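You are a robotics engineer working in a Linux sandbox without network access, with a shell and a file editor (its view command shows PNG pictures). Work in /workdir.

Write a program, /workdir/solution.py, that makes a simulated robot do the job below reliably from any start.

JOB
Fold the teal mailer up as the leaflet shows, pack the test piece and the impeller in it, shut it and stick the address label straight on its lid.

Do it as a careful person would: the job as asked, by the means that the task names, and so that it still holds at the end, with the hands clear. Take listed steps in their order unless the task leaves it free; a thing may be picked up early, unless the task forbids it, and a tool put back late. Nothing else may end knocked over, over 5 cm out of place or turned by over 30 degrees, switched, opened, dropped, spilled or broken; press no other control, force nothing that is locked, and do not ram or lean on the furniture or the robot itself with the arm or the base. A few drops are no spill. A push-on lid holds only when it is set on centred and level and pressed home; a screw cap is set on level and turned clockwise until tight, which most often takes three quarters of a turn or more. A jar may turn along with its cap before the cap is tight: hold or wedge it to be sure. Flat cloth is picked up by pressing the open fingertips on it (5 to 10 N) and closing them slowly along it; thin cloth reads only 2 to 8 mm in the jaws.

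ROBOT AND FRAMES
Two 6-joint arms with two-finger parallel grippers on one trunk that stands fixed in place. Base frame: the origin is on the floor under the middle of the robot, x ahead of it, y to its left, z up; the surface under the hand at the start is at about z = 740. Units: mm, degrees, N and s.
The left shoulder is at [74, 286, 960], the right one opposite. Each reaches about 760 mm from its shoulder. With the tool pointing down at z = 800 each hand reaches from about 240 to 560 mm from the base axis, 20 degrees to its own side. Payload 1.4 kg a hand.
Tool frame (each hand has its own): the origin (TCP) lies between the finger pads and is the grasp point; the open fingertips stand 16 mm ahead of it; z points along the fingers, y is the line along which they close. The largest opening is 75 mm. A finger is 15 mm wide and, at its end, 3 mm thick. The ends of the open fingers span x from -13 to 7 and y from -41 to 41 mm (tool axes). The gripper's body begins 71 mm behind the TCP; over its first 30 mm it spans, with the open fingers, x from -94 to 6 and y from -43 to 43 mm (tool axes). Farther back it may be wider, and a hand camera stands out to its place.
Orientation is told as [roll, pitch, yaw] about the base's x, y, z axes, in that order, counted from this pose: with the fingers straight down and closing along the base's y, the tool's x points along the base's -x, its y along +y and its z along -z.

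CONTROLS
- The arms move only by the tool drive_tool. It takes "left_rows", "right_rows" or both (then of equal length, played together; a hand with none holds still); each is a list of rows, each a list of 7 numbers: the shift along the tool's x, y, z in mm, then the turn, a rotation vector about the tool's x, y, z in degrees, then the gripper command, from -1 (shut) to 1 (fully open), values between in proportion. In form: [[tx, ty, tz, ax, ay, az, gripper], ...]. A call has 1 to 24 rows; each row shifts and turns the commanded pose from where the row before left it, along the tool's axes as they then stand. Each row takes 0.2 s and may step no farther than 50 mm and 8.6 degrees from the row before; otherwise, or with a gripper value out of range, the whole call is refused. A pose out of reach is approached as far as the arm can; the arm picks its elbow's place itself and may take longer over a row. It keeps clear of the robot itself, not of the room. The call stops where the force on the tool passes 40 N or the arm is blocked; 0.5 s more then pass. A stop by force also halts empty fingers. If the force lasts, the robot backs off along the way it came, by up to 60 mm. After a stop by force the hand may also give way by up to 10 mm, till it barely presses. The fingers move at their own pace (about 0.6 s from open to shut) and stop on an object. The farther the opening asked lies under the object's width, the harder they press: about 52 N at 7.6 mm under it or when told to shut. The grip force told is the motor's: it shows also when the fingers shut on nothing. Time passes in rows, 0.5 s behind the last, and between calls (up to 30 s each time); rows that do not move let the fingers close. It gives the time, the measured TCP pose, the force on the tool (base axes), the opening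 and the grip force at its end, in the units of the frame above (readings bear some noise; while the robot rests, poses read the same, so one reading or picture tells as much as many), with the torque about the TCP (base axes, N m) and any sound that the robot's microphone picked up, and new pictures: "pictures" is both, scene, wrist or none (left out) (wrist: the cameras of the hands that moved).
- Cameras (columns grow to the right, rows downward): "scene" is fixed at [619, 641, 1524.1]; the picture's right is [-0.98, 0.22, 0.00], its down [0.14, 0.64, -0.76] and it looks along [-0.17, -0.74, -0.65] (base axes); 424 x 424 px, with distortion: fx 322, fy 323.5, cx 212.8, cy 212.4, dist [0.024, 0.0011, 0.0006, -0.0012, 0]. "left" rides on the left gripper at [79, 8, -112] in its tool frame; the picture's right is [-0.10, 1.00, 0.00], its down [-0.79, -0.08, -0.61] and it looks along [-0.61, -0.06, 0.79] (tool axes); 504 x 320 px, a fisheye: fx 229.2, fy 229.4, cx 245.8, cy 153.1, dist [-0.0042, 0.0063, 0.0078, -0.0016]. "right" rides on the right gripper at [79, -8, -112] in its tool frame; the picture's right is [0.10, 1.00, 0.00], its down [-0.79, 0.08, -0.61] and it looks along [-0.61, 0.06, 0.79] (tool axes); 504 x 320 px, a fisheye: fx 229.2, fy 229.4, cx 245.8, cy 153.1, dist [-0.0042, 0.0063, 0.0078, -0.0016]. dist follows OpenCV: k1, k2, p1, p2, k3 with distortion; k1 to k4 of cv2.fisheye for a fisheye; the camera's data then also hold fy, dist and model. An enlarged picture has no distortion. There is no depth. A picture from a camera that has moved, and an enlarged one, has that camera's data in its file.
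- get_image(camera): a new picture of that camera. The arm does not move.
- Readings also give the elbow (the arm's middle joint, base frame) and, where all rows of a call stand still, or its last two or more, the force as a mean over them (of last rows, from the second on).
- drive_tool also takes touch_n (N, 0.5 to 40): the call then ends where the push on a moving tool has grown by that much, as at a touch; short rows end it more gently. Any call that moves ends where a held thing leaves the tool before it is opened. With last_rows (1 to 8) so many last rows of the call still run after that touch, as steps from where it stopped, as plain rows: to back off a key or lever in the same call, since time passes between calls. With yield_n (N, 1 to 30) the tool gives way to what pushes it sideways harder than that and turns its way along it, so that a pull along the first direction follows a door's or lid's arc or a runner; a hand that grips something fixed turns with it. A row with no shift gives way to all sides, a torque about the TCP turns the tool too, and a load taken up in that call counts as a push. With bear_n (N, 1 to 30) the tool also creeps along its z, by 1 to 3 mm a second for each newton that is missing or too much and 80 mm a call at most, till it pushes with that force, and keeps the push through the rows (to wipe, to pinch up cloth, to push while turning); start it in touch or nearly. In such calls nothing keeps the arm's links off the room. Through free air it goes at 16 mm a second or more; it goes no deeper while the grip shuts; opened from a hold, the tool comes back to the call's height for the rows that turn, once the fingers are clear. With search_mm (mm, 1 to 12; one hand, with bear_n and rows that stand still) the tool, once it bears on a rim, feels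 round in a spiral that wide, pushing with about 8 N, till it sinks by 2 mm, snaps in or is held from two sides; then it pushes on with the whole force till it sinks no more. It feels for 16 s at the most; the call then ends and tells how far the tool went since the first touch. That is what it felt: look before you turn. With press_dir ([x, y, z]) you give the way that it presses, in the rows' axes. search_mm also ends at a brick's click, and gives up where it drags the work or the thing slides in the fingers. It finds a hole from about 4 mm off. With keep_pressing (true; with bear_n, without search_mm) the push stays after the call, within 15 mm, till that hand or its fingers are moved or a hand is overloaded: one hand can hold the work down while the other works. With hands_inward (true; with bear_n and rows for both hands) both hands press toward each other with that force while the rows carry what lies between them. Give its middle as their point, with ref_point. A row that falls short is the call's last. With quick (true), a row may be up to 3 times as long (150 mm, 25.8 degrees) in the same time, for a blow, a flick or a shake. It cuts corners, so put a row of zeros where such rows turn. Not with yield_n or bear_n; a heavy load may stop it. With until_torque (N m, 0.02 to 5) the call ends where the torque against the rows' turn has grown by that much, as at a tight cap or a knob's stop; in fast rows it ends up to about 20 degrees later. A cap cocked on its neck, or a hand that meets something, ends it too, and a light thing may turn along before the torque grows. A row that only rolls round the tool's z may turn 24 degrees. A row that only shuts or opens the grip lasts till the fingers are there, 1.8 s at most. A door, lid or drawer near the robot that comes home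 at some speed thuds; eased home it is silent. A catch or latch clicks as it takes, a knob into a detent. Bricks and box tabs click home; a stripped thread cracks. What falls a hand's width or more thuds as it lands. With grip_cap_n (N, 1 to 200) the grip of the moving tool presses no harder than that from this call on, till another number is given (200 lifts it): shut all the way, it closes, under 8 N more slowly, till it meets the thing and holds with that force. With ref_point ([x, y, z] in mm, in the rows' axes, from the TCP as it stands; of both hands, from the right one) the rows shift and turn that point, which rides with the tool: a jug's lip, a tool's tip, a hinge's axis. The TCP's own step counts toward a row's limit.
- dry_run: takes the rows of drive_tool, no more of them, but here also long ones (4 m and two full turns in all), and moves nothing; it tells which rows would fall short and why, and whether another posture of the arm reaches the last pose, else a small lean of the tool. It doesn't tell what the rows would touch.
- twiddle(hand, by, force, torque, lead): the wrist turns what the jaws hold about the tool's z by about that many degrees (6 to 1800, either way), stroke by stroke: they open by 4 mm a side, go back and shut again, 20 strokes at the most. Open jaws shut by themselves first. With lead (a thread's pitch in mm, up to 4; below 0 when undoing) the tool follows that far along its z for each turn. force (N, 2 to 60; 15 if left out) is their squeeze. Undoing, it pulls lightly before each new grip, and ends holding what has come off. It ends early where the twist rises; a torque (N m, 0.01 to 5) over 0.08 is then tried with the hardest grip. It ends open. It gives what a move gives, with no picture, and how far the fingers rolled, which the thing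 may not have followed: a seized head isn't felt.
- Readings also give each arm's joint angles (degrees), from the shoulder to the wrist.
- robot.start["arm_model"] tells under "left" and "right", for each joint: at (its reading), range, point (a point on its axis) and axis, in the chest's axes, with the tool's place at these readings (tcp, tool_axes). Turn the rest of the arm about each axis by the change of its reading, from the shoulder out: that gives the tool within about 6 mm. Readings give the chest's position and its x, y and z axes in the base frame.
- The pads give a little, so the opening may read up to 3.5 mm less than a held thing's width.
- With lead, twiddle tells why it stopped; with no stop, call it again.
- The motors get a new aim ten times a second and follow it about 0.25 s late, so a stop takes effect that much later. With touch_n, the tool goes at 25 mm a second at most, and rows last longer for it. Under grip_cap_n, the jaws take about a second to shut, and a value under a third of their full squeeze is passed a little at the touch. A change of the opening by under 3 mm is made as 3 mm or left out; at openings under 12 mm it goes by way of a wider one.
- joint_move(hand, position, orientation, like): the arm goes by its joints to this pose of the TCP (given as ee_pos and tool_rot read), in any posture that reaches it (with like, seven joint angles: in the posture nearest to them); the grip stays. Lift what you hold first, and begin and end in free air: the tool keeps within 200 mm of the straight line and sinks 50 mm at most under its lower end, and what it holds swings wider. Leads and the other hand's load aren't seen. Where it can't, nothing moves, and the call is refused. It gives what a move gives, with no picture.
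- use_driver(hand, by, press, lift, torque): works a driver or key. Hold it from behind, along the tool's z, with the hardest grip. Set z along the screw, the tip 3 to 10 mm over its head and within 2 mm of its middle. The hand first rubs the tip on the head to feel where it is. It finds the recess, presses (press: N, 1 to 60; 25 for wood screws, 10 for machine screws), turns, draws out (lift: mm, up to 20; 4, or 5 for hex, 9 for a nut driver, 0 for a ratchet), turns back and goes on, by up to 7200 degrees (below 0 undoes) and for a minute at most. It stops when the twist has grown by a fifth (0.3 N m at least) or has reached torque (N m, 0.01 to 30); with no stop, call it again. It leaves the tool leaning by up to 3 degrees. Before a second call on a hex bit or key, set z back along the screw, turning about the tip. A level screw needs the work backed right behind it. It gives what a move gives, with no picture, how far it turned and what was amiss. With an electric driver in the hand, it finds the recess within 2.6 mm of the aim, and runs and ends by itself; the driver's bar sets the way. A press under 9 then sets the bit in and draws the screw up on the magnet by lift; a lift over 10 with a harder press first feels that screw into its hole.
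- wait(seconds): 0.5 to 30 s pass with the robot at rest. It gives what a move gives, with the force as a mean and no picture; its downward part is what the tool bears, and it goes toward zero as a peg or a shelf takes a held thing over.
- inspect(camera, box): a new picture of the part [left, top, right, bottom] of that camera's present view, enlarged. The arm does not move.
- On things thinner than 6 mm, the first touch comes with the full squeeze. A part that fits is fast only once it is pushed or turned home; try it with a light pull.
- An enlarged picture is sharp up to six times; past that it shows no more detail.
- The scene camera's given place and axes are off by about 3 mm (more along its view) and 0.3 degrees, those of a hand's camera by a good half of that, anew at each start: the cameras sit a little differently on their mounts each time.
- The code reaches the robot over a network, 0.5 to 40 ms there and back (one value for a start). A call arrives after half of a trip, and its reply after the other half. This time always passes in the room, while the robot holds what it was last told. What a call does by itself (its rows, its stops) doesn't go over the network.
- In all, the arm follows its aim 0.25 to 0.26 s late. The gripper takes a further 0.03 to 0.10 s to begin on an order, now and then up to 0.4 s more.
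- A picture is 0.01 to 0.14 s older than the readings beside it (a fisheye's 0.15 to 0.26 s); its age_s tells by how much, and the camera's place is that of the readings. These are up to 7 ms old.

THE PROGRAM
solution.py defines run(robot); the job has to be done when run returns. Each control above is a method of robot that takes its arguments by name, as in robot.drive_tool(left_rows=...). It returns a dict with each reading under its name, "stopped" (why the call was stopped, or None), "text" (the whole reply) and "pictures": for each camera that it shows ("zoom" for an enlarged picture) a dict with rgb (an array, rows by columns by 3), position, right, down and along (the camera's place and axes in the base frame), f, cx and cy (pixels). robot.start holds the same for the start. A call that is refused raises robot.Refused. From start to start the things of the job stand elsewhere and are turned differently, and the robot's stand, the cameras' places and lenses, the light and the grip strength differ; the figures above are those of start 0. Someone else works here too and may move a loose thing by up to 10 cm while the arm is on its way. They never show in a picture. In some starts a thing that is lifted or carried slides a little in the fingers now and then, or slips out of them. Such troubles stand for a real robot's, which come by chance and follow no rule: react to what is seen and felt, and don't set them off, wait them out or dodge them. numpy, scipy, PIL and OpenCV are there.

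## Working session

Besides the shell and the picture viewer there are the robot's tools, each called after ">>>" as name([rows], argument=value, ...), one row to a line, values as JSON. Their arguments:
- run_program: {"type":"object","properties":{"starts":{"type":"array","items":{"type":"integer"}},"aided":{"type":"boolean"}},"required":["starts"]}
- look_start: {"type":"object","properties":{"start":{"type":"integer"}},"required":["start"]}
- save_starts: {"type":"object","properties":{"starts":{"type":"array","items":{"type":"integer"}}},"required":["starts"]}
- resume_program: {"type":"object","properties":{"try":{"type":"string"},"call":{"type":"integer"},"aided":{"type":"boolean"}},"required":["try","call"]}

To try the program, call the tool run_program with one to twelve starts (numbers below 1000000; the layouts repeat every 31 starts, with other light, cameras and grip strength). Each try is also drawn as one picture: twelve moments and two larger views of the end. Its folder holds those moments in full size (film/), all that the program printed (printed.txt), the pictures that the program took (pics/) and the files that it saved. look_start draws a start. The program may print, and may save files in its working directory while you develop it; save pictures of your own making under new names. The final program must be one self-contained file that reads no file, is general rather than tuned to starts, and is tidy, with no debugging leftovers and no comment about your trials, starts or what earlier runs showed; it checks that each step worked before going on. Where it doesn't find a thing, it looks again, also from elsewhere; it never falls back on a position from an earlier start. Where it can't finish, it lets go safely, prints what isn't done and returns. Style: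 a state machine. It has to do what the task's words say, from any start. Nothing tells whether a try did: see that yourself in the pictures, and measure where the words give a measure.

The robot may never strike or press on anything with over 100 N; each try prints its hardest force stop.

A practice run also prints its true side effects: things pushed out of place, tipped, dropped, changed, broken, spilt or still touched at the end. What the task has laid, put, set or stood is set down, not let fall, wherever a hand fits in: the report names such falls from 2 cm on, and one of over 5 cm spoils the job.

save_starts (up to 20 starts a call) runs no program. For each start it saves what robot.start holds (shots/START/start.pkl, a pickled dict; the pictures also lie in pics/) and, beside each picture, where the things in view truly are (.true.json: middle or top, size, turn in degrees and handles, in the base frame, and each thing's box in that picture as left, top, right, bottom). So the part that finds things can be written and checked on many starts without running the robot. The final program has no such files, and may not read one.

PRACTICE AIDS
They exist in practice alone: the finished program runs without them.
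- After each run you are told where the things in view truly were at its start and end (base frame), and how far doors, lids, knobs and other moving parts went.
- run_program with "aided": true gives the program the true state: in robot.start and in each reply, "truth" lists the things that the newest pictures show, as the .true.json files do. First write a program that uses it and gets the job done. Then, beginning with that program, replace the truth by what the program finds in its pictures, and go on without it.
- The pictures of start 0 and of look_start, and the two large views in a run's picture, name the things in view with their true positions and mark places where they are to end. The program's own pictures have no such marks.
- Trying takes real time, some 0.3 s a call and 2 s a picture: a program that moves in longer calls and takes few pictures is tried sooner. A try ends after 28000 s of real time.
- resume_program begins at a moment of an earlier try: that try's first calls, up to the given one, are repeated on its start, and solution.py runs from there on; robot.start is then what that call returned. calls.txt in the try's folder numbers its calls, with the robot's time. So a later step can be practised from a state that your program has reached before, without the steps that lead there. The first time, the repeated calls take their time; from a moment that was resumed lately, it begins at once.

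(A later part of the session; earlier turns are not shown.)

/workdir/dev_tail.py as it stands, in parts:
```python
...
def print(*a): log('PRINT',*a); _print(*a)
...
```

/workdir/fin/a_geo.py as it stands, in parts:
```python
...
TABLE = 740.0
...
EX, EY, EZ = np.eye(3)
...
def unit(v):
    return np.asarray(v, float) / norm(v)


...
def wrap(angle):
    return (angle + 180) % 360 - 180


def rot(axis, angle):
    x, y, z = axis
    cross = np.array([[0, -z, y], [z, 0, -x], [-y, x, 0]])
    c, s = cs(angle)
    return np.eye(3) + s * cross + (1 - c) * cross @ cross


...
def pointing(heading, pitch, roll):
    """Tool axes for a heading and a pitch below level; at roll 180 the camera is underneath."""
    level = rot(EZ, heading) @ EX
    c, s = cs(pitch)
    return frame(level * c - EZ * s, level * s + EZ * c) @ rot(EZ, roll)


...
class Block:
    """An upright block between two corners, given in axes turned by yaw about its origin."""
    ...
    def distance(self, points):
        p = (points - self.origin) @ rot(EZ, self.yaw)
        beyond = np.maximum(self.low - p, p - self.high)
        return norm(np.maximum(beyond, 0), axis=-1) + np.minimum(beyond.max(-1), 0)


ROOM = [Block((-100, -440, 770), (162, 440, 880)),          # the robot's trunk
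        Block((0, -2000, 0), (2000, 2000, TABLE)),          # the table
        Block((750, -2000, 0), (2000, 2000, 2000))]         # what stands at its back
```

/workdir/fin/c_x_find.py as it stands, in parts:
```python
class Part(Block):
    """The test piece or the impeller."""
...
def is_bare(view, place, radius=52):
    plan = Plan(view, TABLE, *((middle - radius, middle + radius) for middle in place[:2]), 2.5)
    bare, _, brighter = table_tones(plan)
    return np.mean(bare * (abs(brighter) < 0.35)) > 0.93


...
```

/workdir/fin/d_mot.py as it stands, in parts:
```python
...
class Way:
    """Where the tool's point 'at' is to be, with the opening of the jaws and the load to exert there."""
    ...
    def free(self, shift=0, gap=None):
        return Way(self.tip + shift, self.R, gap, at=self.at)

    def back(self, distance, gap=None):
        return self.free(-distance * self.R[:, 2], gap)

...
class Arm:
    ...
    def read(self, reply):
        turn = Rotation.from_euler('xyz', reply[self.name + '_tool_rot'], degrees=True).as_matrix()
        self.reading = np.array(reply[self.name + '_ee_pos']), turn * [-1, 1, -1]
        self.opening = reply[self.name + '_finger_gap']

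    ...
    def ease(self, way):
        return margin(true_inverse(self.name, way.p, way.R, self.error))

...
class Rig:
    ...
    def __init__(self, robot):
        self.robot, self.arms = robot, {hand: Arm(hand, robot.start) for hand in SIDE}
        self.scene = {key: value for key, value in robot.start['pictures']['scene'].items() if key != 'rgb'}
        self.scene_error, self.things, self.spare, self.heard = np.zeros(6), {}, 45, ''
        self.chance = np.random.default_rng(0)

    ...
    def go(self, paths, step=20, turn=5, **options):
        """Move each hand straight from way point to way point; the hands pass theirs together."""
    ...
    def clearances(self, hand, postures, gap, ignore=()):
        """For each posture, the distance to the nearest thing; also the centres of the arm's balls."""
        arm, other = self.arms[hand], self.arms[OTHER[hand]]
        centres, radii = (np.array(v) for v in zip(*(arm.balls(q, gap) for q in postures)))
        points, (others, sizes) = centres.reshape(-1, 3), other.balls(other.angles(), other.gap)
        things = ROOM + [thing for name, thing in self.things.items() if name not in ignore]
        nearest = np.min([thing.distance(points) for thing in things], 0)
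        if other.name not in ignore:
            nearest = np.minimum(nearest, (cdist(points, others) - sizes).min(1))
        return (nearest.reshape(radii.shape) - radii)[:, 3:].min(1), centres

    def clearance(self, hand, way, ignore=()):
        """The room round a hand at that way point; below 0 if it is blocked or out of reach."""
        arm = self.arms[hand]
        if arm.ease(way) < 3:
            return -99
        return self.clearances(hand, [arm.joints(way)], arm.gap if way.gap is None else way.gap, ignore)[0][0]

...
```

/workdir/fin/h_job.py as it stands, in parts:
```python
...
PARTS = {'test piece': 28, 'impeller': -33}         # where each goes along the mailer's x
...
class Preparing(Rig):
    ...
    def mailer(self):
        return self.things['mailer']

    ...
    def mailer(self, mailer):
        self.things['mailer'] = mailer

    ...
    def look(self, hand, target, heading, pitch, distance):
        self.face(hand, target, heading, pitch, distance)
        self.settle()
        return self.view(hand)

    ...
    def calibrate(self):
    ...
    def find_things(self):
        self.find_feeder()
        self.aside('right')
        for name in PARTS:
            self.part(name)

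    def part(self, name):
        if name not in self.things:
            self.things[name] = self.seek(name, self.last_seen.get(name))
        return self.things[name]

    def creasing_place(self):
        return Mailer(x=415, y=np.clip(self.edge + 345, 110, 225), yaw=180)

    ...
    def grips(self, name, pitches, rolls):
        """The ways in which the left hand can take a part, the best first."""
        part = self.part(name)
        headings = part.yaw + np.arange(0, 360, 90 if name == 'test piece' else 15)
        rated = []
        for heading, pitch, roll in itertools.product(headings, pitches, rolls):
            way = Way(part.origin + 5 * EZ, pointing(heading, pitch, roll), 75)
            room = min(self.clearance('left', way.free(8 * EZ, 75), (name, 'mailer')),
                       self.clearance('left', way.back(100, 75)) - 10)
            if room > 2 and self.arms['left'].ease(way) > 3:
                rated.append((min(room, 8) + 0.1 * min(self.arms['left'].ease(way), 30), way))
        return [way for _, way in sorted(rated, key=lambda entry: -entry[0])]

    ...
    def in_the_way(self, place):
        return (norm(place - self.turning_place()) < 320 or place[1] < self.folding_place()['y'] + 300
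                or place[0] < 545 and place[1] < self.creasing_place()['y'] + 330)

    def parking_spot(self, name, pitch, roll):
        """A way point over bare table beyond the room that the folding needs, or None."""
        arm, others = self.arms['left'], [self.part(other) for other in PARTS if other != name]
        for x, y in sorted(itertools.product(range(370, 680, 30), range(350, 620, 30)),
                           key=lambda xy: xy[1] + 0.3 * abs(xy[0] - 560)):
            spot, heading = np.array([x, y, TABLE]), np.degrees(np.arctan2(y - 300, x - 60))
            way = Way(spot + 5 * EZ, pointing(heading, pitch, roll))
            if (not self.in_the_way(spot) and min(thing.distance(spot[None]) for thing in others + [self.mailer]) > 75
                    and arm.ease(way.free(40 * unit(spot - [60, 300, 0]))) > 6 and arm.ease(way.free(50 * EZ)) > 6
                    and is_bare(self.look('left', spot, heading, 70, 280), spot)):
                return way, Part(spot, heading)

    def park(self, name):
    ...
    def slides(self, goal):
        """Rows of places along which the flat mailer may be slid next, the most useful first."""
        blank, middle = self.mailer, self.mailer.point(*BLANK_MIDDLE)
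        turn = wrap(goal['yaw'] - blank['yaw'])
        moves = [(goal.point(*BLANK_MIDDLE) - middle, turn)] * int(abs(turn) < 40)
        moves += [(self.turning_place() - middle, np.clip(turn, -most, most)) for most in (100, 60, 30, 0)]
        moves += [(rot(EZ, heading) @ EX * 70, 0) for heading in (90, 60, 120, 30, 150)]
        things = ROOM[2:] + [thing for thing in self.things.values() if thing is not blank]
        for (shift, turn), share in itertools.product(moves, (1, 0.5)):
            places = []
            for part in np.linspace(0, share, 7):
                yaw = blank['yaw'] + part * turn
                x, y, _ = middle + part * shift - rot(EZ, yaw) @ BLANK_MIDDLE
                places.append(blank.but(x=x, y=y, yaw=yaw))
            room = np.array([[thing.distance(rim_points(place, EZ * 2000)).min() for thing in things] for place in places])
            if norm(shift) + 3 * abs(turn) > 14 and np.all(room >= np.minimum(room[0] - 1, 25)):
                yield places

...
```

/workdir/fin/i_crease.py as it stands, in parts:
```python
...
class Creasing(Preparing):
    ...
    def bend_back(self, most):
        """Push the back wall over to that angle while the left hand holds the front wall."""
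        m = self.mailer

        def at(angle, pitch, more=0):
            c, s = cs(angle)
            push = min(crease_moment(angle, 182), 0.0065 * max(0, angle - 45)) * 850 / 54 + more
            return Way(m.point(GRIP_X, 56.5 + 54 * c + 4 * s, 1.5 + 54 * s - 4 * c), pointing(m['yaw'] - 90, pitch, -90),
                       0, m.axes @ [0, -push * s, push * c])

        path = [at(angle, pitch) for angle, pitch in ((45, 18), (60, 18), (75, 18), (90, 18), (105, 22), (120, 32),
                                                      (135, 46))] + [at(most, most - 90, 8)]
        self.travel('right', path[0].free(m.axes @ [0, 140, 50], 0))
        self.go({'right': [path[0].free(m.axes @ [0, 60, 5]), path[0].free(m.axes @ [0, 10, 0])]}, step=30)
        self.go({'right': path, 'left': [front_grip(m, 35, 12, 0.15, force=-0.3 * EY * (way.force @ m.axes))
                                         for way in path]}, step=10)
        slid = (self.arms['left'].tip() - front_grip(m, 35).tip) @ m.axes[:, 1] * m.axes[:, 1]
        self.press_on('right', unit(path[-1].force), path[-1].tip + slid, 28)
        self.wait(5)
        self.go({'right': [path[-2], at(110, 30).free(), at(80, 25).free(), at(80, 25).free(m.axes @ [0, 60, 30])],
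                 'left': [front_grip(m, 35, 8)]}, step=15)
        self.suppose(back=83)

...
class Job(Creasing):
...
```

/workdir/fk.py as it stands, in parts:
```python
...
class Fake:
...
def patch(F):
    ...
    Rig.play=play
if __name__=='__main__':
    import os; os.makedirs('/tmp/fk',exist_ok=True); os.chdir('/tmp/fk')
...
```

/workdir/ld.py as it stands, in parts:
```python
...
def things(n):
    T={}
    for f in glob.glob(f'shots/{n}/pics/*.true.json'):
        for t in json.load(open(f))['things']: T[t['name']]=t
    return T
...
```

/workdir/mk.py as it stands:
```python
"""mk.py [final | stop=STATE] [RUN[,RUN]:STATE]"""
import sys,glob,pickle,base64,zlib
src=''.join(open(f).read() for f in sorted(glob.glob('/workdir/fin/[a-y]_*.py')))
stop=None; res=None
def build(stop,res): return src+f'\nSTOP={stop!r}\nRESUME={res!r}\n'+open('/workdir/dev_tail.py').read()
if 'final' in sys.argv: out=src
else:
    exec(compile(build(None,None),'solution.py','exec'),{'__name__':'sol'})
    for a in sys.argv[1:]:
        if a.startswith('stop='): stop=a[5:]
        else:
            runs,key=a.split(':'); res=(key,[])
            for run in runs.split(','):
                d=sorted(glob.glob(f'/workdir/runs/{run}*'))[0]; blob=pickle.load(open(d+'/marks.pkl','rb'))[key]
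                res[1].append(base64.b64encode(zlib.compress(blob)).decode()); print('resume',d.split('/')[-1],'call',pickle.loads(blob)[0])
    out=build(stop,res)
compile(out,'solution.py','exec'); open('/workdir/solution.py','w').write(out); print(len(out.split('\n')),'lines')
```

```bash
cd /workdir; cat > /tmp/l.py <<'E'
exec(open('/workdir/ld.py').read())
for n in range(31):
    T=things(n); f=lambda k:(lambda t:f"{t['centre'][0]:4.0f},{t['centre'][1]:4.0f},{t['yaw']:4.0f}")(T[k]) if k in T else '   -   '
    print(n,'box',f('teal mailer'),'| tp',f('test piece'),'| imp',f('impeller'),'| lab',f('address label'))
print(T.keys())
E
python3 /tmp/l.py
```

```text
0 box  487,-158,  99 | tp  434, 111, 162 | imp  428, 209,-119 | lab  477,-477,-125
1 box  382,-144,-118 | tp  242,  75, 118 | imp  325, 183, 154 | lab  338,-453, -80
2 box  382, -26,-119 | tp  329, 259,-117 | imp  252, 141, 166 | lab  278,-428,-115
3 box  544,  -1,  51 | tp  538, 310,  69 | imp  651, 234,  14 | lab  353,-389, -91
4 box  378, -60,-115 | tp  211,  80,-151 | imp  397, 356,  45 | lab  232,-335,-112
5 box  471, -45,  19 | tp  442, 373, 167 | imp  575, 233, 153 | lab  368,-412, -91
6 box  414,  79, -43 | tp  307, 343,  15 | imp  420, 390,  79 | lab  406,-194,-106
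7 box  459, -43, -77 | tp  604, 314,-102 | imp  442, 275, -38 | lab  572,-258, -99
8 box  433,  55, -97 | tp  575, 260, -56 | imp  495, 429, -89 | lab  418,-324, -88
9 box  485,-149,  20 | tp  357, 188,-155 | imp  377, 332, -85 | lab  248,-429, -93
10 box  483, -36,-130 | tp  417, 219,-109 | imp  536, 425, 169 | lab  419,-375,-101
11 box  487, 111, -74 | tp  302, 181,  76 | imp  450, 425, 102 | lab  437,-255,-125
12 box  448,  20,-118 | tp  458, 385,  28 | imp  341, 354, -39 | lab  530,-399, -67
13 box  457,  -4,-110 | tp  322, 287,-118 | imp  412, 315, 120 | lab  504,-295,-115
14 box  422, -86, -94 | tp  441, 224, -66 | imp  590, 187,-166 | lab  512,-427, -69
15 box  460,-123, -38 | tp  482, 264,  80 | imp  512, 163,  98 | lab  538,-399, -53
16 box  496,-112, -21 | tp  252, 265, 163 | imp  356, 185,  95 | lab  366,-371, -81
17 box  391, -22, 107 | tp  524, 416, -47 | imp  365, 285,-121 | lab  424,-313, -98
18 box  467,   9,-121 | tp  477, 294, -13 | imp  593, 306,-142 | lab  421,-374,-121
19 box  517,-123, 123 | tp  402, 255,   5 | imp  491, 197,-116 | lab  471,-440, -89
20 box  399,-139,-120 | tp  562, 185,  81 | imp  322, 197, -26 | lab  450,-441, -89
21 box  445,-101, -98 | tp  354, 201, 148 | imp  533, 251,  12 | lab  444,-471, -59
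22 box  433, -12,-180 | tp  264, 212,  80 | imp  492, 318, -51 | lab  363,-390, -90
23 box  425, -64,-169 | tp  559, 199, -43 | imp  382, 186,  21 | lab  389,-424, -84
24 box  429,-151, -44 | tp  437, 186, 166 | imp  559, 206,-120 | lab  328,-479,-129
25 box  441,  -7,-135 | tp  365, 272,-104 | imp  399, 166, -94 | lab  392,-359,-114
26 box  468,-130, -94 | tp  385, 198,  23 | imp  577, 120,-146 | lab  544,-428, -60
27 box  442,   0, -81 | tp  318, 324,  45 | imp  357, 427, 162 | lab  530,-287, -92
28 box  403,-131, -24 | tp  361, 319,-159 | imp  253, 183,  18 | lab  346,-308,-115
29 box  457,  -7,-140 | tp  401, 240,  51 | imp  262, 139,  80 | lab  313,-268,-112
30 box  438,   6,-160 | tp  399, 198, 127 | imp  481, 263, -89 | lab  348,-408,-121
dict_keys(['teal mailer', 'test piece', 'teal mailer inside', 'impeller', 'address label', 'teal mailer right back ear', 'teal mailer right front ear', 'teal mailer right wall top', 'teal mailer right inner wall', 'teal mailer right outer wall', 'teal mailer front wall', 'teal mailer right lid wing', 'teal mailer back wall', 'teal mailer lid', 'teal mailer left front ear', 'teal mailer tuck flap'])
```

```bash
cd /workdir; cat > /tmp/l.py <<'E'
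import sys; sys.argv=['x']; exec(open('/workdir/fk.py').read().split("if __name__")[0])
for n,name in ((4,'test piece'),(1,'test piece'),(2,'impeller'),(20,'impeller'),(16,'test piece')):
    F=Fake(n); patch(F); j=Job(F); j.calibrate(); j.find_things(); part=j.part(name); print(n,name,part.origin,part.yaw)
    out=[]
    for h,p,r in itertools.product(part.yaw+np.add.outer(np.arange(0,360,90),[-12,0,12]).ravel(),(45,54,62,76,90),(0,180)):
        way=Way(part.origin+5*EZ,pointing(h,p,r),75); e=j.arms['left'].ease(way)
        if e>3:
            a,b=j.clearance('left',way.free(8*EZ,75),(name,'mailer')),j.clearance('left',way.back(100,75))
            if a>-5: out.append((round(wrap(h)),p,r,round(e),round(a),round(b)))
    print(out[:30])
E
python3 /tmp/l.py
```

```text
4 test piece [211.  80. 740.] -151.0
[(-163, 54, 0, 39, 10, 74), (-163, 62, 0, 46, 10, 77), (-163, 76, 0, 51, 11, 55), (-151, 54, 0, 48, 10, 75), (-151, 62, 0, 53, 10, 66), (-151, 76, 0, 46, 11, 45), (-139, 54, 0, 49, 10, 63), (-139, 62, 0, 45, 10, 54), (-139, 76, 0, 41, 11, 36), (-139, 90, 0, 31, -4, 14), (-73, 90, 180, 50, -4, 2), (-61, 90, 180, 51, 0, 5), (-49, 90, 180, 51, -3, 10), (41, 90, 180, 31, -4, 14), (107, 54, 0, 15, 7, -99), (107, 62, 0, 25, 6, 20), (107, 76, 0, 43, 1, 11), (107, 90, 0, 50, -4, 2), (119, 54, 0, 14, 10, -99), (119, 62, 0, 24, 10, -99), (119, 76, 0, 42, 8, 21), (119, 90, 0, 51, 0, 5), (131, 54, 0, 14, 10, -99), (131, 62, 0, 24, 10, -99), (131, 76, 0, 42, 11, 30), (131, 90, 0, 51, -3, 10)]
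1 test piece [242.  75. 740.] 118.0
[(106, 54, 0, 11, 10, -99), (106, 62, 0, 22, 10, -99), (106, 76, 0, 40, 11, 41), (106, 90, 0, 56, 12, 32), (118, 54, 0, 9, 10, -99), (118, 62, 0, 20, 10, -99), (118, 76, 0, 39, 11, 51), (118, 90, 0, 57, 12, 35), (130, 54, 0, 8, 10, -99), (130, 62, 0, 20, 10, -99), (130, 76, 0, 39, 11, 60), (130, 90, 0, 57, 12, 40), (-164, 62, 0, 40, 6, 78), (-164, 76, 0, 52, 11, 83), (-164, 90, 0, 50, -2, 62), (-152, 62, 0, 47, 6, 78), (-152, 62, 180, 6, 2, -99), (-152, 76, 0, 54, 11, 77), (-152, 90, 0, 47, -1, 53), (-140, 45, 180, 4, 9, -99), (-140, 54, 0, 51, 4, 65), (-140, 54, 180, 12, 9, -99), (-140, 62, 0, 53, 10, 78), (-140, 62, 180, 19, -3, 57), (-140, 76, 0, 44, 11, 68), (-140, 90, 0, 36, 0, 45), (-74, 45, 180, 12, 9, -6), (-74, 54, 180, 19, 10, 0), (-74, 62, 180, 27, 10, 9), (-74, 76, 180, 41, 11, 22)]
2 impeller [252. 141. 740.] 166.0
[(154, 54, 0, 18, 10, -99), (154, 62, 0, 28, 10, 78), (154, 76, 0, 45, 11, 83), (154, 90, 0, 46, 3, 65), (166, 54, 0, 20, 10, -99), (166, 62, 0, 30, 10, 78), (166, 76, 0, 47, 11, 83), (166, 90, 0, 45, 0, 74), (178, 54, 0, 24, 10, -99), (178, 62, 0, 33, 10, 78), (178, 76, 0, 49, 11, 83), (178, 90, 0, 44, -1, 83), (-116, 45, 180, 15, 9, -99), (-116, 54, 0, 40, 10, 65), (-116, 54, 180, 24, 10, 58), (-116, 62, 0, 37, 10, 70), (-116, 62, 180, 31, 9, 50), (-116, 76, 0, 33, 11, 59), (-116, 76, 180, 34, -2, 35), (-116, 90, 0, 25, 12, 44), (-104, 45, 180, 27, 9, 51), (-104, 54, 180, 27, 10, 47), (-104, 62, 0, 29, 6, 57), (-104, 62, 180, 28, 10, 44), (-104, 76, 0, 23, 11, 49), (-104, 76, 180, 33, 9, 35), (-104, 90, 0, 12, 12, 41), (-104, 90, 180, 40, 5, 23), (-92, 45, 180, 19, 9, 38), (-92, 54, 180, 21, 10, 39)]
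20 impeller [322. 197. 740.] -26.0
[(-38, 45, 180, 8, 9, -29), (-38, 54, 180, 16, 10, -9), (-38, 62, 180, 24, 10, 21), (-38, 76, 180, 39, 11, 76), (-38, 90, 180, 54, 12, 87), (-26, 45, 180, 6, 7, -99), (-26, 54, 180, 15, 10, -9), (-26, 62, 180, 23, 10, 19), (-26, 76, 180, 38, 11, 67), (-26, 90, 180, 55, 12, 87), (-14, 54, 180, 15, 0, -9), (-14, 62, 180, 23, 9, 19), (-14, 76, 180, 38, 11, 64), (-14, 90, 180, 55, 12, 87), (52, 45, 180, 23, 9, 0), (52, 54, 0, 44, 10, -1), (52, 54, 180, 30, 10, 11), (52, 62, 0, 39, 10, 7), (52, 62, 180, 36, 10, 35), (52, 76, 0, 30, 11, 26), (52, 76, 180, 42, 11, 83), (52, 90, 0, 21, 12, 60), (52, 90, 180, 47, 12, 87), (64, 45, 180, 7, 9, -99), (64, 54, 0, 54, 10, 24), (64, 54, 180, 16, 10, -99), (64, 62, 0, 50, 10, 29), (64, 62, 180, 23, 10, 64), (64, 76, 0, 42, 11, 43), (64, 76, 180, 33, 11, 83)]
16 test piece [252. 265. 740.] 163.0
[(151, 54, 0, 29, 2, 65), (151, 62, 0, 38, 10, 78), (151, 76, 0, 46, 11, 83), (151, 90, 0, 32, 4, 63), (163, 62, 0, 37, 6, 78), (163, 76, 0, 47, 11, 83), (163, 90, 0, 33, 0, 71), (175, 62, 0, 37, 4, 76), (175, 76, 0, 47, 11, 83), (175, 90, 0, 33, -1, 80), (-119, 54, 0, 46, 10, 74), (-119, 62, 0, 44, 10, 74), (-119, 76, 0, 34, 11, 62), (-119, 76, 180, 9, -4, -99), (-119, 90, 0, 26, 12, 45), (-107, 54, 0, 44, 10, 65), (-107, 62, 0, 38, 10, 61), (-107, 62, 180, 6, 10, -99), (-107, 76, 0, 30, 11, 52), (-107, 76, 180, 21, 6, 35), (-107, 90, 0, 24, 12, 42), (-107, 90, 180, 22, 0, 20), (-95, 54, 0, 37, 10, 43), (-95, 54, 180, 9, 10, -99), (-95, 62, 0, 32, 10, 41), (-95, 62, 180, 19, 10, 40), (-95, 76, 0, 25, 11, 39), (-95, 76, 180, 22, 11, 37), (-95, 90, 0, 22, 12, 41), (-95, 90, 180, 24, 12, 30)]
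```

```bash
cd /workdir; python3 - <<'E'
import re
def sub(f,a,b,n=1):
    s=open(f).read(); assert s.count(a)>=1,(f,a); open(f,'w').write(s.replace(a,b) if n==0 else s.replace(a,b,n))
sub('fin/a_geo.py',"""ROOM = [Block((-100, -440, 770), (162, 440, 880)),          # the robot's trunk
        Block((0, -2000, 0), (2000, 2000, TABLE)),          # the table
        Block((750, -2000, 0), (2000, 2000, 2000))]         # what stands at its back
""","""ROOM = {'trunk': Block((-100, -440, 770), (162, 440, 880)),
        'table': Block((0, -2000, 0), (2000, 2000, TABLE)),
        'easel': Block((750, -2000, 0), (2000, 2000, 2000))}
""")
sub('fin/d_mot.py',"np.zeros(6), {}, 45, ''","np.zeros(6), dict(ROOM), 45, ''")
sub('fin/d_mot.py',"""        things = ROOM + [thing for name, thing in self.things.items() if name not in ignore]
        nearest = np.min([thing.distance(points) for thing in things], 0)
""","""        nearest = np.min([thing.distance(points) for name, thing in self.things.items() if name not in ignore], 0)
""")
sub('fin/h_job.py',"things = ROOM[2:] + [thing for thing in self.things.values() if thing is not blank]","things = [thing for name, thing in self.things.items() if name not in ('mailer', 'table', 'trunk')]")
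sub('fin/h_job.py',"""            room = min(self.clearance('left', way.free(8 * EZ, 75), (name, 'mailer')),
                       self.clearance('left', way.back(100, 75)) - 10)
            if room > 2 and self.arms['left'].ease(way) > 3:
                rated.append((min(room, 8) + 0.1 * min(self.arms['left'].ease(way), 30), way))
""","""            room = min(self.clearance('left', way, (name, 'mailer', 'table')), self.clearance('left', way.back(100, 75)) - 8)
            if room > 6:
                rated.append((min(room, 25) + 0.3 * min(self.arms['left'].ease(way), 30), way))
""")
sub('fin/h_job.py',"""            way = Way(spot + 5 * EZ, pointing(heading, pitch, roll))
            if (not self.in_the_way(spot) and min(thing.distance(spot[None]) for thing in others + [self.mailer]) > 75
                    and arm.ease(way.free(40 * unit(spot - [60, 300, 0]))) > 6 and arm.ease(way.free(50 * EZ)) > 6
                    and is_bare(self.look('left', spot, heading, 70, 280), spot)):
                return way, Part(spot, heading)
""","""            ways = [Way(spot + 5 * EZ, pointing(heading + turn, pitch, roll), 75) for turn in (0, 90, -90, 180)]
            ways = [way for way in ways if min(arm.ease(way), arm.ease(way.back(80)), arm.ease(way.free(50 * EZ))) > 6
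                    and self.clearance('left', way, ('mailer', 'table')) > 20]
            if (ways and not self.in_the_way(spot) and self.mailer.distance(spot[None]) > 75
                    and arm.ease(Way(spot + 40 * rot(EZ, heading) @ EX, pointing(heading, 62, 180))) > 6
                    and is_bare(self.look('left', spot, heading, 70, 280), spot)):
                return ways[0].free(), Part(spot, heading)
""")
sub('fin/h_job.py',"""        arm, others = self.arms['left'], [self.part(other) for other in PARTS if other != name]
""","""        arm, other = self.arms['left'], next(self.part(other) for other in PARTS if other != name)
""")
sub('fin/h_job.py',"self.mailer.distance(spot[None]) > 75","min(self.mailer.distance(spot[None]), other.distance(spot)) > 75")
sub('fin/h_job.py',"self.clearance('left', way, ('mailer', 'table')) > 20]","self.clearance('left', way, (name, 'mailer', 'table')) > 20]")
sub('fin/i_crease.py',"""path[0].free(m.axes @ [0, 140, 50], 0))
        self.go({'right': [path[0].free(m.axes @ [0, 60, 5]), path[0].free(m.axes @ [0, 10, 0])]}, step=30)""","""path[0].free(m.axes @ [0, 150, 90], 0))
        self.go({'right': [path[0].free(m.axes @ [0, 12, 4])]}, step=30)""")
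sub('fin/h_job.py',"self.edge + 345, 110, 225","self.edge + 365, 110, 225")
sub('fk.py',"ROOM[0]","ROOM['trunk']");sub('fk.py',"ROOM[1]","ROOM['table']");sub('fk.py',"ROOM[2]","ROOM['easel']")
E
cat > fka.sh <<'E'
#!/bin/bash
# fka.sh N N N
cd /workdir; echo "$@" | tr ' ' '\n' | xargs -P 2 -I{} sh -c 'OMP_NUM_THREADS=1 OPENBLAS_NUM_THREADS=1 timeout 500 python3 fk.py {} > /tmp/fk_{}.txt 2>&1'; for i in "$@"; do grep -v "put.*left table" /tmp/fk_$i.txt | cut -c1-160 | head -${L:-6}; done
E
chmod +x fka.sh; python3 mk.py; ./fka.sh 4 6 11 20 13 27 1 2 | paste -sd' ' | sed 's/--- /\n/g'
```

```text
1482 lines

4 robot 146 cpu 15 calls 53 
6 robot 153 cpu 20 calls 56 
11 robot 146 cpu 13 calls 51 
20 robot 149 cpu 16 calls 53 
13 robot 154 cpu 21 calls 55 
27 robot 141 cpu 17 calls 51 
1 robot 152 cpu 17 calls 53 
2 robot 143 cpu 16 calls 51
```

>>> run_program(starts=[0,4,6,11,19], aided=true)

```text
start 0: the program ran to its end; ended at 467 s after 245 calls; force stops 0; side effects: none; picture: runs/062_start0/film.png
truly, at the start (base frame, mm): teal mailer middle [487.0, -158.0, 741.0], turned 99.0 degrees; test piece middle [434.0, 111.0, 749.0], turned 162.0 degrees; teal mailer inside top [483.0, -158.0, 743.0], turned 99.0 degrees; impeller middle [428.0, 209.0, 749.0], turned -119.0 degrees; address label middle [477.0, -477.0, 815.0], turned -125.0 degrees; teal mailer lid middle [315.0, -185.0, 741.0], turned to -0.0 degrees (shut 90.0, open 0.0); teal mailer back wall middle [400.0, -172.0, 741.0], turned to -0.0 degrees (shut 90.0, open 0.0); teal mailer left lid wing middle [331.0, -289.0, 741.0], turned to 0.0 degrees (shut 90.0, open 0.0); teal mailer tuck flap middle [233.0, -198.0, 741.0], turned to -0.0 degrees (shut 90.0, open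 0.0); teal mailer left back ear middle [420.0, -285.0, 741.0], turned to 0.0 degrees (shut 90.0, open 0.0); teal mailer right lid wing middle [298.0, -81.0, 741.0], turned to 0.0 degrees (shut 90.0, open 0.0); teal mailer right back ear middle [384.0, -58.0, 741.0], turned to 0.0 degrees (shut 90.0, open 0.0); teal mailer left outer wall middle [507.0, -281.0, 741.0], turned to -0.0 degrees (shut 90.0, open 0.0); teal mailer right inner wall middle [457.0, 34.0, 741.0], turned to 0.0 degrees (shut 90.0, open 0.0); teal mailer right wall top middle [462.0, 0.0, 741.0], turned to 0.0 degrees (shut 90.0, open 0.0); teal mailer right outer wall middle [468.0, -34.0, 741.0], turned to -0.0 degrees (shut 90.0, open 0.0)
truly, at the end (base frame, mm): teal mailer middle [530.0, -17.0, 742.0], turned 111.0 degrees; test piece middle [546.0, 382.0, 749.0], turned -80.0 degrees; teal mailer inside top [526.0, -18.0, 743.0], turned 111.0 degrees; impeller middle [428.0, 441.0, 749.0], turned -98.0 degrees; address label middle [477.0, -477.0, 815.0], turned -125.0 degrees; teal mailer right inner wall middle [459.0, 164.0, 742.0], turned to -0.0 degrees (shut 90.0, open 0.0); teal mailer right wall top middle [472.0, 132.0, 742.0], turned to 0.0 degrees (shut 90.0, open 0.0); teal mailer right outer wall middle [484.0, 100.0, 742.0], turned to 0.0 degrees (shut 90.0, open 0.0); teal mailer right back ear middle [407.0, 59.0, 742.0], turned to 0.1 degrees (shut 90.0, open 0.0); teal mailer right front ear middle [569.0, 122.0, 742.0], turned to 0.0 degrees (shut 90.0, open 0.0); teal mailer back wall middle [448.0, -49.0, 742.0], turned to -0.0 degrees (shut 90.0, open 0.0); teal mailer right lid wing middle [329.0, 17.0, 742.0], turned to 0.2 degrees (shut 90.0, open 0.0); teal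 mailer lid middle [368.0, -80.0, 741.0], turned to 0.0 degrees (shut 90.0, open 0.0); teal mailer front wall middle [612.0, 15.0, 742.0], turned to 0.0 degrees (shut 90.0, open 0.0); teal mailer tuck flap middle [291.0, -111.0, 741.0], turned to -0.0 degrees (shut 90.0, open 0.0); teal mailer left lid wing middle [406.0, -178.0, 742.0], turned to 0.1 degrees (shut 90.0, open 0.0)
truly, parts that move: teal mailer lid turns from 90 (shut) to 0 (open) degrees: -0 at the start, -0 to 0.1 on the way, 0 at the end; teal mailer back wall turns from 90 (shut) to 0 (open) degrees: -0 at the start, -0 to -0 on the way, -0 at the end; teal mailer left lid wing turns from 90 (shut) to 0 (open) degrees: 0 at the start, 0 to 0.1 on the way, 0.1 at the end; teal mailer tuck flap turns from 90 (shut) to 0 (open) degrees: -0 at the start, -0 to -0 on the way, -0 at the end; teal mailer left back ear turns from 90 (shut) to 0 (open) degrees: 0 at the start, 0 to 0 on the way, 0 at the end; teal mailer right lid wing turns from 90 (shut) to 0 (open) degrees: 0 at the start, 0 to 0.2 on the way, 0.2 at the end; teal mailer right back ear turns from 90 (shut) to 0 (open) degrees: 0 at the start, 0 to 0.1 on the way, 0.1 at the end; teal mailer left outer wall turns from 90 (shut) to 0 (open) degrees: -0 at the start, -0 to -0 on the way, -0 at the end
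lay_out: the flat mailer cannot be brought to its place
lay_out: the mailer is not as it should be
lay_out: the mailer is not as it should be
lay_out: the mailer is not as it should be

start 4: the program ran to its end; ended at 1075 s after 577 calls; force stops 0; side effects: none; picture: runs/062_start4/film.png
truly, at the start (base frame, mm): teal mailer middle [378.0, -60.0, 741.0], turned -115.0 degrees; test piece middle [211.0, 80.0, 749.0], turned -151.0 degrees; teal mailer inside top [382.0, -62.0, 743.0], turned -115.0 degrees; impeller middle [397.0, 356.0, 749.0], turned 45.0 degrees; address label middle [232.0, -335.0, 815.0], turned -112.0 degrees; teal mailer left front ear middle [349.0, 81.0, 741.0], turned to -0.0 degrees (shut 90.0, open 0.0); teal mailer front wall middle [299.0, -23.0, 741.0], turned to 0.0 degrees (shut 90.0, open 0.0); teal mailer left outer wall middle [432.0, 53.0, 741.0], turned to -0.0 degrees (shut 90.0, open 0.0); teal mailer left wall top middle [447.0, 84.0, 741.0], turned to 0.0 degrees (shut 90.0, open 0.0); teal mailer left inner wall middle [462.0, 115.0, 741.0], turned to 0.0 degrees (shut 90.0, open 0.0); teal mailer right outer wall middle [325.0, -173.0, 741.0], turned to -0.0 degrees (shut 90.0, open 0.0); teal mailer right wall top middle [310.0, -205.0, 741.0], turned to 0.0 degrees (shut 90.0, open 0.0); teal mailer right front ear middle [251.0, -127.0, 741.0], turned to -0.0 degrees (shut 90.0, open 0.0); teal mailer right inner wall middle [295.0, -236.0, 741.0], turned to 0.0 degrees (shut 90.0, open 0.0); teal mailer right back ear middle [407.0, -201.0, 741.0], turned to 0.0 degrees (shut 90.0, open 0.0); label feeder middle [267.0, -349.0, 777.0], turned -112.0 degrees
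truly, at the end (base frame, mm): teal mailer middle [405.0, 103.0, 741.0], turned -159.0 degrees; test piece middle [494.0, 435.0, 749.0], turned -161.0 degrees; teal mailer inside top [406.0, 99.0, 743.0], turned -159.0 degrees; impeller middle [609.0, 375.0, 749.0], turned 53.0 degrees; address label middle [232.0, -335.0, 815.0], turned -112.0 degrees; teal mailer back wall middle [436.0, 20.0, 741.0], turned to -0.0 degrees (shut 90.0, open 0.0); teal mailer right back ear middle [328.0, -19.0, 742.0], turned to 0.1 degrees (shut 90.0, open 0.0); teal mailer right outer wall middle [288.0, 58.0, 742.0], turned to 0.0 degrees (shut 90.0, open 0.0); teal mailer front wall middle [373.0, 185.0, 742.0], turned to 0.1 degrees (shut 90.0, open 0.0); teal mailer left back ear middle [543.0, 63.0, 742.0], turned to 0.3 degrees (shut 90.0, open 0.0); teal mailer left outer wall middle [521.0, 148.0, 742.0], turned to 0.0 degrees (shut 90.0, open 0.0); teal mailer lid middle [467.0, -60.0, 742.0], turned to 0.0 degrees (shut 90.0, open 0.0); teal mailer right wall top middle [255.0, 45.0, 742.0], turned to -0.0 degrees (shut 90.0, open 0.0); teal mailer right front ear middle [266.0, 142.0, 742.0], turned to 0.0 degrees (shut 90.0, open 0.0); teal mailer right lid wing middle [369.0, -98.0, 742.0], turned to 0.1 degrees (shut 90.0, open 0.0); teal mailer left wall top middle [554.0, 160.0, 742.0], turned to -0.0 degrees (shut 90.0, open 0.0)
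truly, parts that move: teal mailer left front ear turns from 90 (shut) to 0 (open) degrees: -0 at the start, -0 to -0 on the way, 0 at the end; teal mailer front wall turns from 90 (shut) to 0 (open) degrees: 0 at the start, 0 to 0.1 on the way, 0.1 at the end; teal mailer left outer wall turns from 90 (shut) to 0 (open) degrees: -0 at the start, -0 to 0.2 on the way, 0 at the end; teal mailer left wall top turns from 90 (shut) to 0 (open) degrees: 0 at the start, 0 to 0 on the way, -0 at the end; teal mailer left inner wall turns from 90 (shut) to 0 (open) degrees: 0 at the start, 0 to 0 on the way, 0 at the end; teal mailer right outer wall turns from 90 (shut) to 0 (open) degrees: -0 at the start, -0 to 0.1 on the way, 0 at the end; teal mailer right wall top turns from 90 (shut) to 0 (open) degrees: 0 at the start, 0 to 0 on the way, -0 at the end; teal mailer right front ear turns from 90 (shut) to 0 (open) degrees: -0 at the start, -0 to -0 on the way, 0 at the end
calibrate: row 16 (row 16: the arm would meet the robot's body; short by 1.0 mm and 3.0 degrees)
find_things: the label is not to be found
park: the test piece is not in the jaws
lay_out: the flat mailer cannot be brought to its place
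lay_out: the flat mailer cannot be brought to its place
lay_out: the flat mailer cannot be brought to its place
lay_out: the flat mailer cannot be brought to its place

start 6: the program ran to its end; ended at 334 s after 201 calls; force stops 0; side effects: none; picture: runs/062_start6/film.png
truly, at the start (base frame, mm): teal mailer middle [414.0, 79.0, 741.0], turned -43.0 degrees; test piece middle [307.0, 343.0, 749.0], turned 15.0 degrees; teal mailer inside top [416.0, 82.0, 743.0], turned -43.0 degrees; impeller middle [420.0, 390.0, 749.0], turned 79.0 degrees; address label middle [406.0, -194.0, 815.0], turned -106.0 degrees; teal mailer left inner wall middle [271.0, 210.0, 741.0], turned to 0.0 degrees (shut 90.0, open 0.0); label feeder middle [442.0, -204.0, 777.0], turned -106.0 degrees; teal mailer left wall top middle [296.0, 187.0, 741.0], turned to -0.0 degrees (shut 90.0, open 0.0); teal mailer left outer wall middle [321.0, 163.0, 741.0], turned to -0.0 degrees (shut 90.0, open 0.0); teal mailer left back ear middle [387.0, 220.0, 741.0], turned to 0.0 degrees (shut 90.0, open 0.0); teal mailer left lid wing middle [454.0, 279.0, 741.0], turned to 0.0 degrees (shut 90.0, open 0.0); teal mailer left front ear middle [270.0, 93.0, 741.0], turned to -0.0 degrees (shut 90.0, open 0.0); teal mailer back wall middle [473.0, 144.0, 741.0], turned to -0.0 degrees (shut 90.0, open 0.0); teal mailer lid middle [532.0, 207.0, 741.0], turned to -0.0 degrees (shut 90.0, open 0.0); teal mailer front wall middle [354.0, 14.0, 741.0], turned to 0.0 degrees (shut 90.0, open 0.0); teal mailer right front ear middle [440.0, -63.0, 741.0], turned to -0.0 degrees (shut 90.0, open 0.0)
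truly, at the end (base frame, mm): teal mailer middle [425.0, 141.0, 741.0], turned -48.0 degrees; test piece middle [577.0, 470.0, 749.0], turned 110.0 degrees; teal mailer inside top [428.0, 143.0, 743.0], turned -48.0 degrees; impeller middle [521.0, 561.0, 749.0], turned 109.0 degrees; address label middle [406.0, -194.0, 815.0], turned -106.0 degrees; teal mailer front wall middle [360.0, 82.0, 742.0], turned to 0.1 degrees (shut 90.0, open 0.0); teal mailer back wall middle [491.0, 200.0, 741.0], turned to -0.0 degrees (shut 90.0, open 0.0); teal mailer left outer wall middle [342.0, 233.0, 742.0], turned to 0.0 degrees (shut 90.0, open 0.0); teal mailer left front ear middle [284.0, 168.0, 742.0], turned to 0.0 degrees (shut 90.0, open 0.0); teal mailer right outer wall middle [509.0, 48.0, 742.0], turned to 0.0 degrees (shut 90.0, open 0.0); teal mailer left back ear middle [413.0, 284.0, 742.0], turned to 0.1 degrees (shut 90.0, open 0.0); teal mailer right front ear middle [438.0, -3.0, 742.0], turned to 0.0 degrees (shut 90.0, open 0.0); teal mailer left wall top middle [318.0, 259.0, 742.0], turned to -0.0 degrees (shut 90.0, open 0.0); teal mailer right back ear middle [567.0, 113.0, 742.0], turned to 0.0 degrees (shut 90.0, open 0.0); teal mailer right wall top middle [533.0, 22.0, 742.0], turned to 0.0 degrees (shut 90.0, open 0.0); teal mailer left inner wall middle [295.0, 285.0, 742.0], turned to -0.0 degrees (shut 90.0, open 0.0)
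truly, parts that move: teal mailer left inner wall turns from 90 (shut) to 0 (open) degrees: 0 at the start, 0 to 0 on the way, -0 at the end; teal mailer left wall top turns from 90 (shut) to 0 (open) degrees: -0 at the start, -0 to -0 on the way, -0 at the end; teal mailer left outer wall turns from 90 (shut) to 0 (open) degrees: -0 at the start, -0 to -0 on the way, 0 at the end; teal mailer left back ear turns from 90 (shut) to 0 (open) degrees: 0 at the start, 0 to 0.1 on the way, 0.1 at the end; teal mailer left lid wing turns from 90 (shut) to 0 (open) degrees: 0 at the start, 0 to 0 on the way, 0 at the end; teal mailer left front ear turns from 90 (shut) to 0 (open) degrees: -0 at the start, -0 to -0 on the way, 0 at the end; teal mailer back wall turns from 90 (shut) to 0 (open) degrees: -0 at the start, -0 to -0 on the way, -0 at the end; teal mailer lid turns from 90 (shut) to 0 (open) degrees: -0 at the start, -0 to -0 on the way, 0 at the end
calibrate: row 24 (row 24: the arm would meet the robot's body; short by 4.0 mm and 6.0 degrees)
lay_out: the mailer is not as it should be
lay_out: the mailer is not as it should be
lay_out: the mailer is not as it should be
lay_out: the mailer is not as it should be

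start 11: the program ran to its end; ended at 297 s after 173 calls; force stops 0; side effects: none; picture: runs/062_start11/film.png
truly, at the start (base frame, mm): teal mailer middle [487.0, 111.0, 741.0], turned -74.0 degrees; test piece middle [302.0, 181.0, 749.0], turned 76.0 degrees; teal mailer inside top [491.0, 112.0, 743.0], turned -74.0 degrees; impeller middle [450.0, 425.0, 749.0], turned 102.0 degrees; address label middle [437.0, -255.0, 815.0], turned -125.0 degrees; teal mailer left front ear middle [373.0, 199.0, 741.0], turned to -0.0 degrees (shut 90.0, open 0.0); teal mailer left wall top middle [444.0, 265.0, 741.0], turned to 0.0 degrees (shut 90.0, open 0.0); teal mailer left inner wall middle [435.0, 298.0, 741.0], turned to 0.0 degrees (shut 90.0, open 0.0); teal mailer left outer wall middle [454.0, 232.0, 741.0], turned to -0.0 degrees (shut 90.0, open 0.0); teal mailer right front ear middle [435.0, -23.0, 741.0], turned to -0.0 degrees (shut 90.0, open 0.0); teal mailer front wall middle [403.0, 88.0, 741.0], turned to 0.0 degrees (shut 90.0, open 0.0); teal mailer left back ear middle [540.0, 245.0, 741.0], turned to 0.0 degrees (shut 90.0, open 0.0); teal mailer right outer wall middle [521.0, -9.0, 741.0], turned to -0.0 degrees (shut 90.0, open 0.0); teal mailer right wall top middle [530.0, -43.0, 741.0], turned to 0.0 degrees (shut 90.0, open 0.0); teal mailer right inner wall middle [539.0, -76.0, 741.0], turned to 0.0 degrees (shut 90.0, open 0.0); label feeder middle [468.0, -277.0, 777.0], turned -125.0 degrees
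truly, at the end (base frame, mm): teal mailer middle [445.0, 176.0, 742.0], turned -85.0 degrees; test piece middle [574.0, 408.0, 749.0], turned -169.0 degrees; teal mailer inside top [449.0, 177.0, 743.0], turned -85.0 degrees; impeller middle [551.0, 530.0, 749.0], turned 127.0 degrees; address label middle [437.0, -255.0, 815.0], turned -125.0 degrees; teal mailer right front ear middle [369.0, 54.0, 742.0], turned to 0.0 degrees (shut 90.0, open 0.0); teal mailer right outer wall middle [457.0, 52.0, 742.0], turned to 0.0 degrees (shut 90.0, open 0.0); teal mailer right wall top middle [460.0, 17.0, 742.0], turned to -0.0 degrees (shut 90.0, open 0.0); teal mailer front wall middle [358.0, 168.0, 742.0], turned to 0.1 degrees (shut 90.0, open 0.0); teal mailer right inner wall middle [463.0, -17.0, 742.0], turned to -0.0 degrees (shut 90.0, open 0.0); teal mailer right back ear middle [542.0, 70.0, 742.0], turned to 0.1 degrees (shut 90.0, open 0.0); teal mailer back wall middle [533.0, 185.0, 742.0], turned to 0.0 degrees (shut 90.0, open 0.0); teal mailer left front ear middle [348.0, 283.0, 742.0], turned to 0.0 degrees (shut 90.0, open 0.0); teal mailer left outer wall middle [433.0, 301.0, 741.0], turned to -0.0 degrees (shut 90.0, open 0.0); teal mailer right lid wing middle [629.0, 88.0, 742.0], turned to 0.0 degrees (shut 90.0, open 0.0); teal mailer lid middle [619.0, 193.0, 742.0], turned to -0.0 degrees (shut 90.0, open 0.0)
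truly, parts that move: teal mailer left front ear turns from 90 (shut) to 0 (open) degrees: -0 at the start, -0 to -0 on the way, 0 at the end; teal mailer left wall top turns from 90 (shut) to 0 (open) degrees: 0 at the start, 0 to 0 on the way, 0 at the end; teal mailer left inner wall turns from 90 (shut) to 0 (open) degrees: 0 at the start, 0 to 0 on the way, 0 at the end; teal mailer left outer wall turns from 90 (shut) to 0 (open) degrees: -0 at the start, -0 to -0 on the way, -0 at the end; teal mailer right front ear turns from 90 (shut) to 0 (open) degrees: -0 at the start, -0 to -0 on the way, 0 at the end; teal mailer front wall turns from 90 (shut) to 0 (open) degrees: 0 at the start, 0 to 0.1 on the way, 0.1 at the end; teal mailer left back ear turns from 90 (shut) to 0 (open) degrees: 0 at the start, 0 to 0.1 on the way, 0.1 at the end; teal mailer right outer wall turns from 90 (shut) to 0 (open) degrees: -0 at the start, -0 to -0 on the way, 0 at the end
lay_out: the mailer is not as it should be
lay_out: the mailer is not as it should be
lay_out: the mailer is not as it should be
lay_out: the mailer is not as it should be

start 19: the program ran to its end; ended at 627 s after 322 calls; force stops 0; side effects: none; picture: runs/062_start19/film.png
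truly, at the start (base frame, mm): teal mailer middle [517.0, -123.0, 741.0], turned 123.0 degrees; test piece middle [402.0, 255.0, 749.0], turned 5.0 degrees; teal mailer inside top [513.0, -125.0, 743.0], turned 123.0 degrees; impeller middle [491.0, 197.0, 749.0], turned -116.0 degrees; address label middle [471.0, -440.0, 815.0], turned -89.0 degrees; teal mailer lid middle [370.0, -218.0, 741.0], turned to -0.0 degrees (shut 90.0, open 0.0); teal mailer tuck flap middle [301.0, -263.0, 741.0], turned to -0.0 degrees (shut 90.0, open 0.0); teal mailer right lid wing middle [313.0, -129.0, 741.0], turned to 0.0 degrees (shut 90.0, open 0.0); teal mailer back wall middle [443.0, -171.0, 741.0], turned to -0.0 degrees (shut 90.0, open 0.0); teal mailer left lid wing middle [427.0, -306.0, 741.0], turned to 0.0 degrees (shut 90.0, open 0.0); teal mailer right inner wall middle [411.0, 40.0, 741.0], turned to 0.0 degrees (shut 90.0, open 0.0); teal mailer right back ear middle [382.0, -73.0, 741.0], turned to 0.0 degrees (shut 90.0, open 0.0); teal mailer right wall top middle [430.0, 11.0, 741.0], turned to 0.0 degrees (shut 90.0, open 0.0); teal mailer left back ear middle [507.0, -266.0, 741.0], turned to 0.0 degrees (shut 90.0, open 0.0); teal mailer right outer wall middle [449.0, -18.0, 741.0], turned to -0.0 degrees (shut 90.0, open 0.0); teal mailer left outer wall middle [585.0, -228.0, 741.0], turned to -0.0 degrees (shut 90.0, open 0.0)
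truly, at the end (base frame, mm): teal mailer middle [433.0, 99.0, 742.0], turned 151.0 degrees; test piece middle [548.0, 376.0, 749.0], turned 8.0 degrees; teal mailer inside top [431.0, 95.0, 743.0], turned 151.0 degrees; impeller middle [423.0, 435.0, 749.0], turned -95.0 degrees; address label middle [471.0, -440.0, 815.0], turned -89.0 degrees; teal mailer back wall middle [391.0, 21.0, 741.0], turned to 0.0 degrees (shut 90.0, open 0.0); teal mailer left back ear middle [493.0, -33.0, 742.0], turned to 0.0 degrees (shut 90.0, open 0.0); teal mailer front wall middle [475.0, 176.0, 742.0], turned to 0.1 degrees (shut 90.0, open 0.0); teal mailer left outer wall middle [543.0, 39.0, 742.0], turned to 0.0 degrees (shut 90.0, open 0.0); teal mailer right back ear middle [291.0, 78.0, 742.0], turned to 0.2 degrees (shut 90.0, open 0.0); teal mailer right outer wall middle [324.0, 159.0, 742.0], turned to 0.0 degrees (shut 90.0, open 0.0); teal mailer lid middle [350.0, -54.0, 742.0], turned to 0.0 degrees (shut 90.0, open 0.0); teal mailer left wall top middle [574.0, 22.0, 742.0], turned to 0.0 degrees (shut 90.0, open 0.0); teal mailer left front ear middle [576.0, 119.0, 742.0], turned to 0.1 degrees (shut 90.0, open 0.0); teal mailer right wall top middle [293.0, 175.0, 742.0], turned to 0.0 degrees (shut 90.0, open 0.0); teal mailer right front ear middle [374.0, 230.0, 742.0], turned to 0.1 degrees (shut 90.0, open 0.0)
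truly, parts that move: teal mailer lid turns from 90 (shut) to 0 (open) degrees: -0 at the start, -0 to -0 on the way, 0 at the end; teal mailer tuck flap turns from 90 (shut) to 0 (open) degrees: -0 at the start, -0 to -0 on the way, 0 at the end; teal mailer right lid wing turns from 90 (shut) to 0 (open) degrees: 0 at the start, 0 to 0.2 on the way, 0.1 at the end; teal mailer back wall turns from 90 (shut) to 0 (open) degrees: -0 at the start, -0 to -0 on the way, 0 at the end; teal mailer left lid wing turns from 90 (shut) to 0 (open) degrees: 0 at the start, 0 to 0.3 on the way, 0.2 at the end; teal mailer right inner wall turns from 90 (shut) to 0 (open) degrees: 0 at the start, 0 to 0 on the way, -0 at the end; teal mailer right back ear turns from 90 (shut) to 0 (open) degrees: 0 at the start, 0 to 0.2 on the way, 0.2 at the end; teal mailer right wall top turns from 90 (shut) to 0 (open) degrees: 0 at the start, 0 to 0 on the way, 0 at the end
lay_out: the mailer is not as it should be
lay_out: the mailer is not as it should be
lay_out: the flat mailer cannot be brought to its place
lay_out: the flat mailer cannot be brought to its place
```

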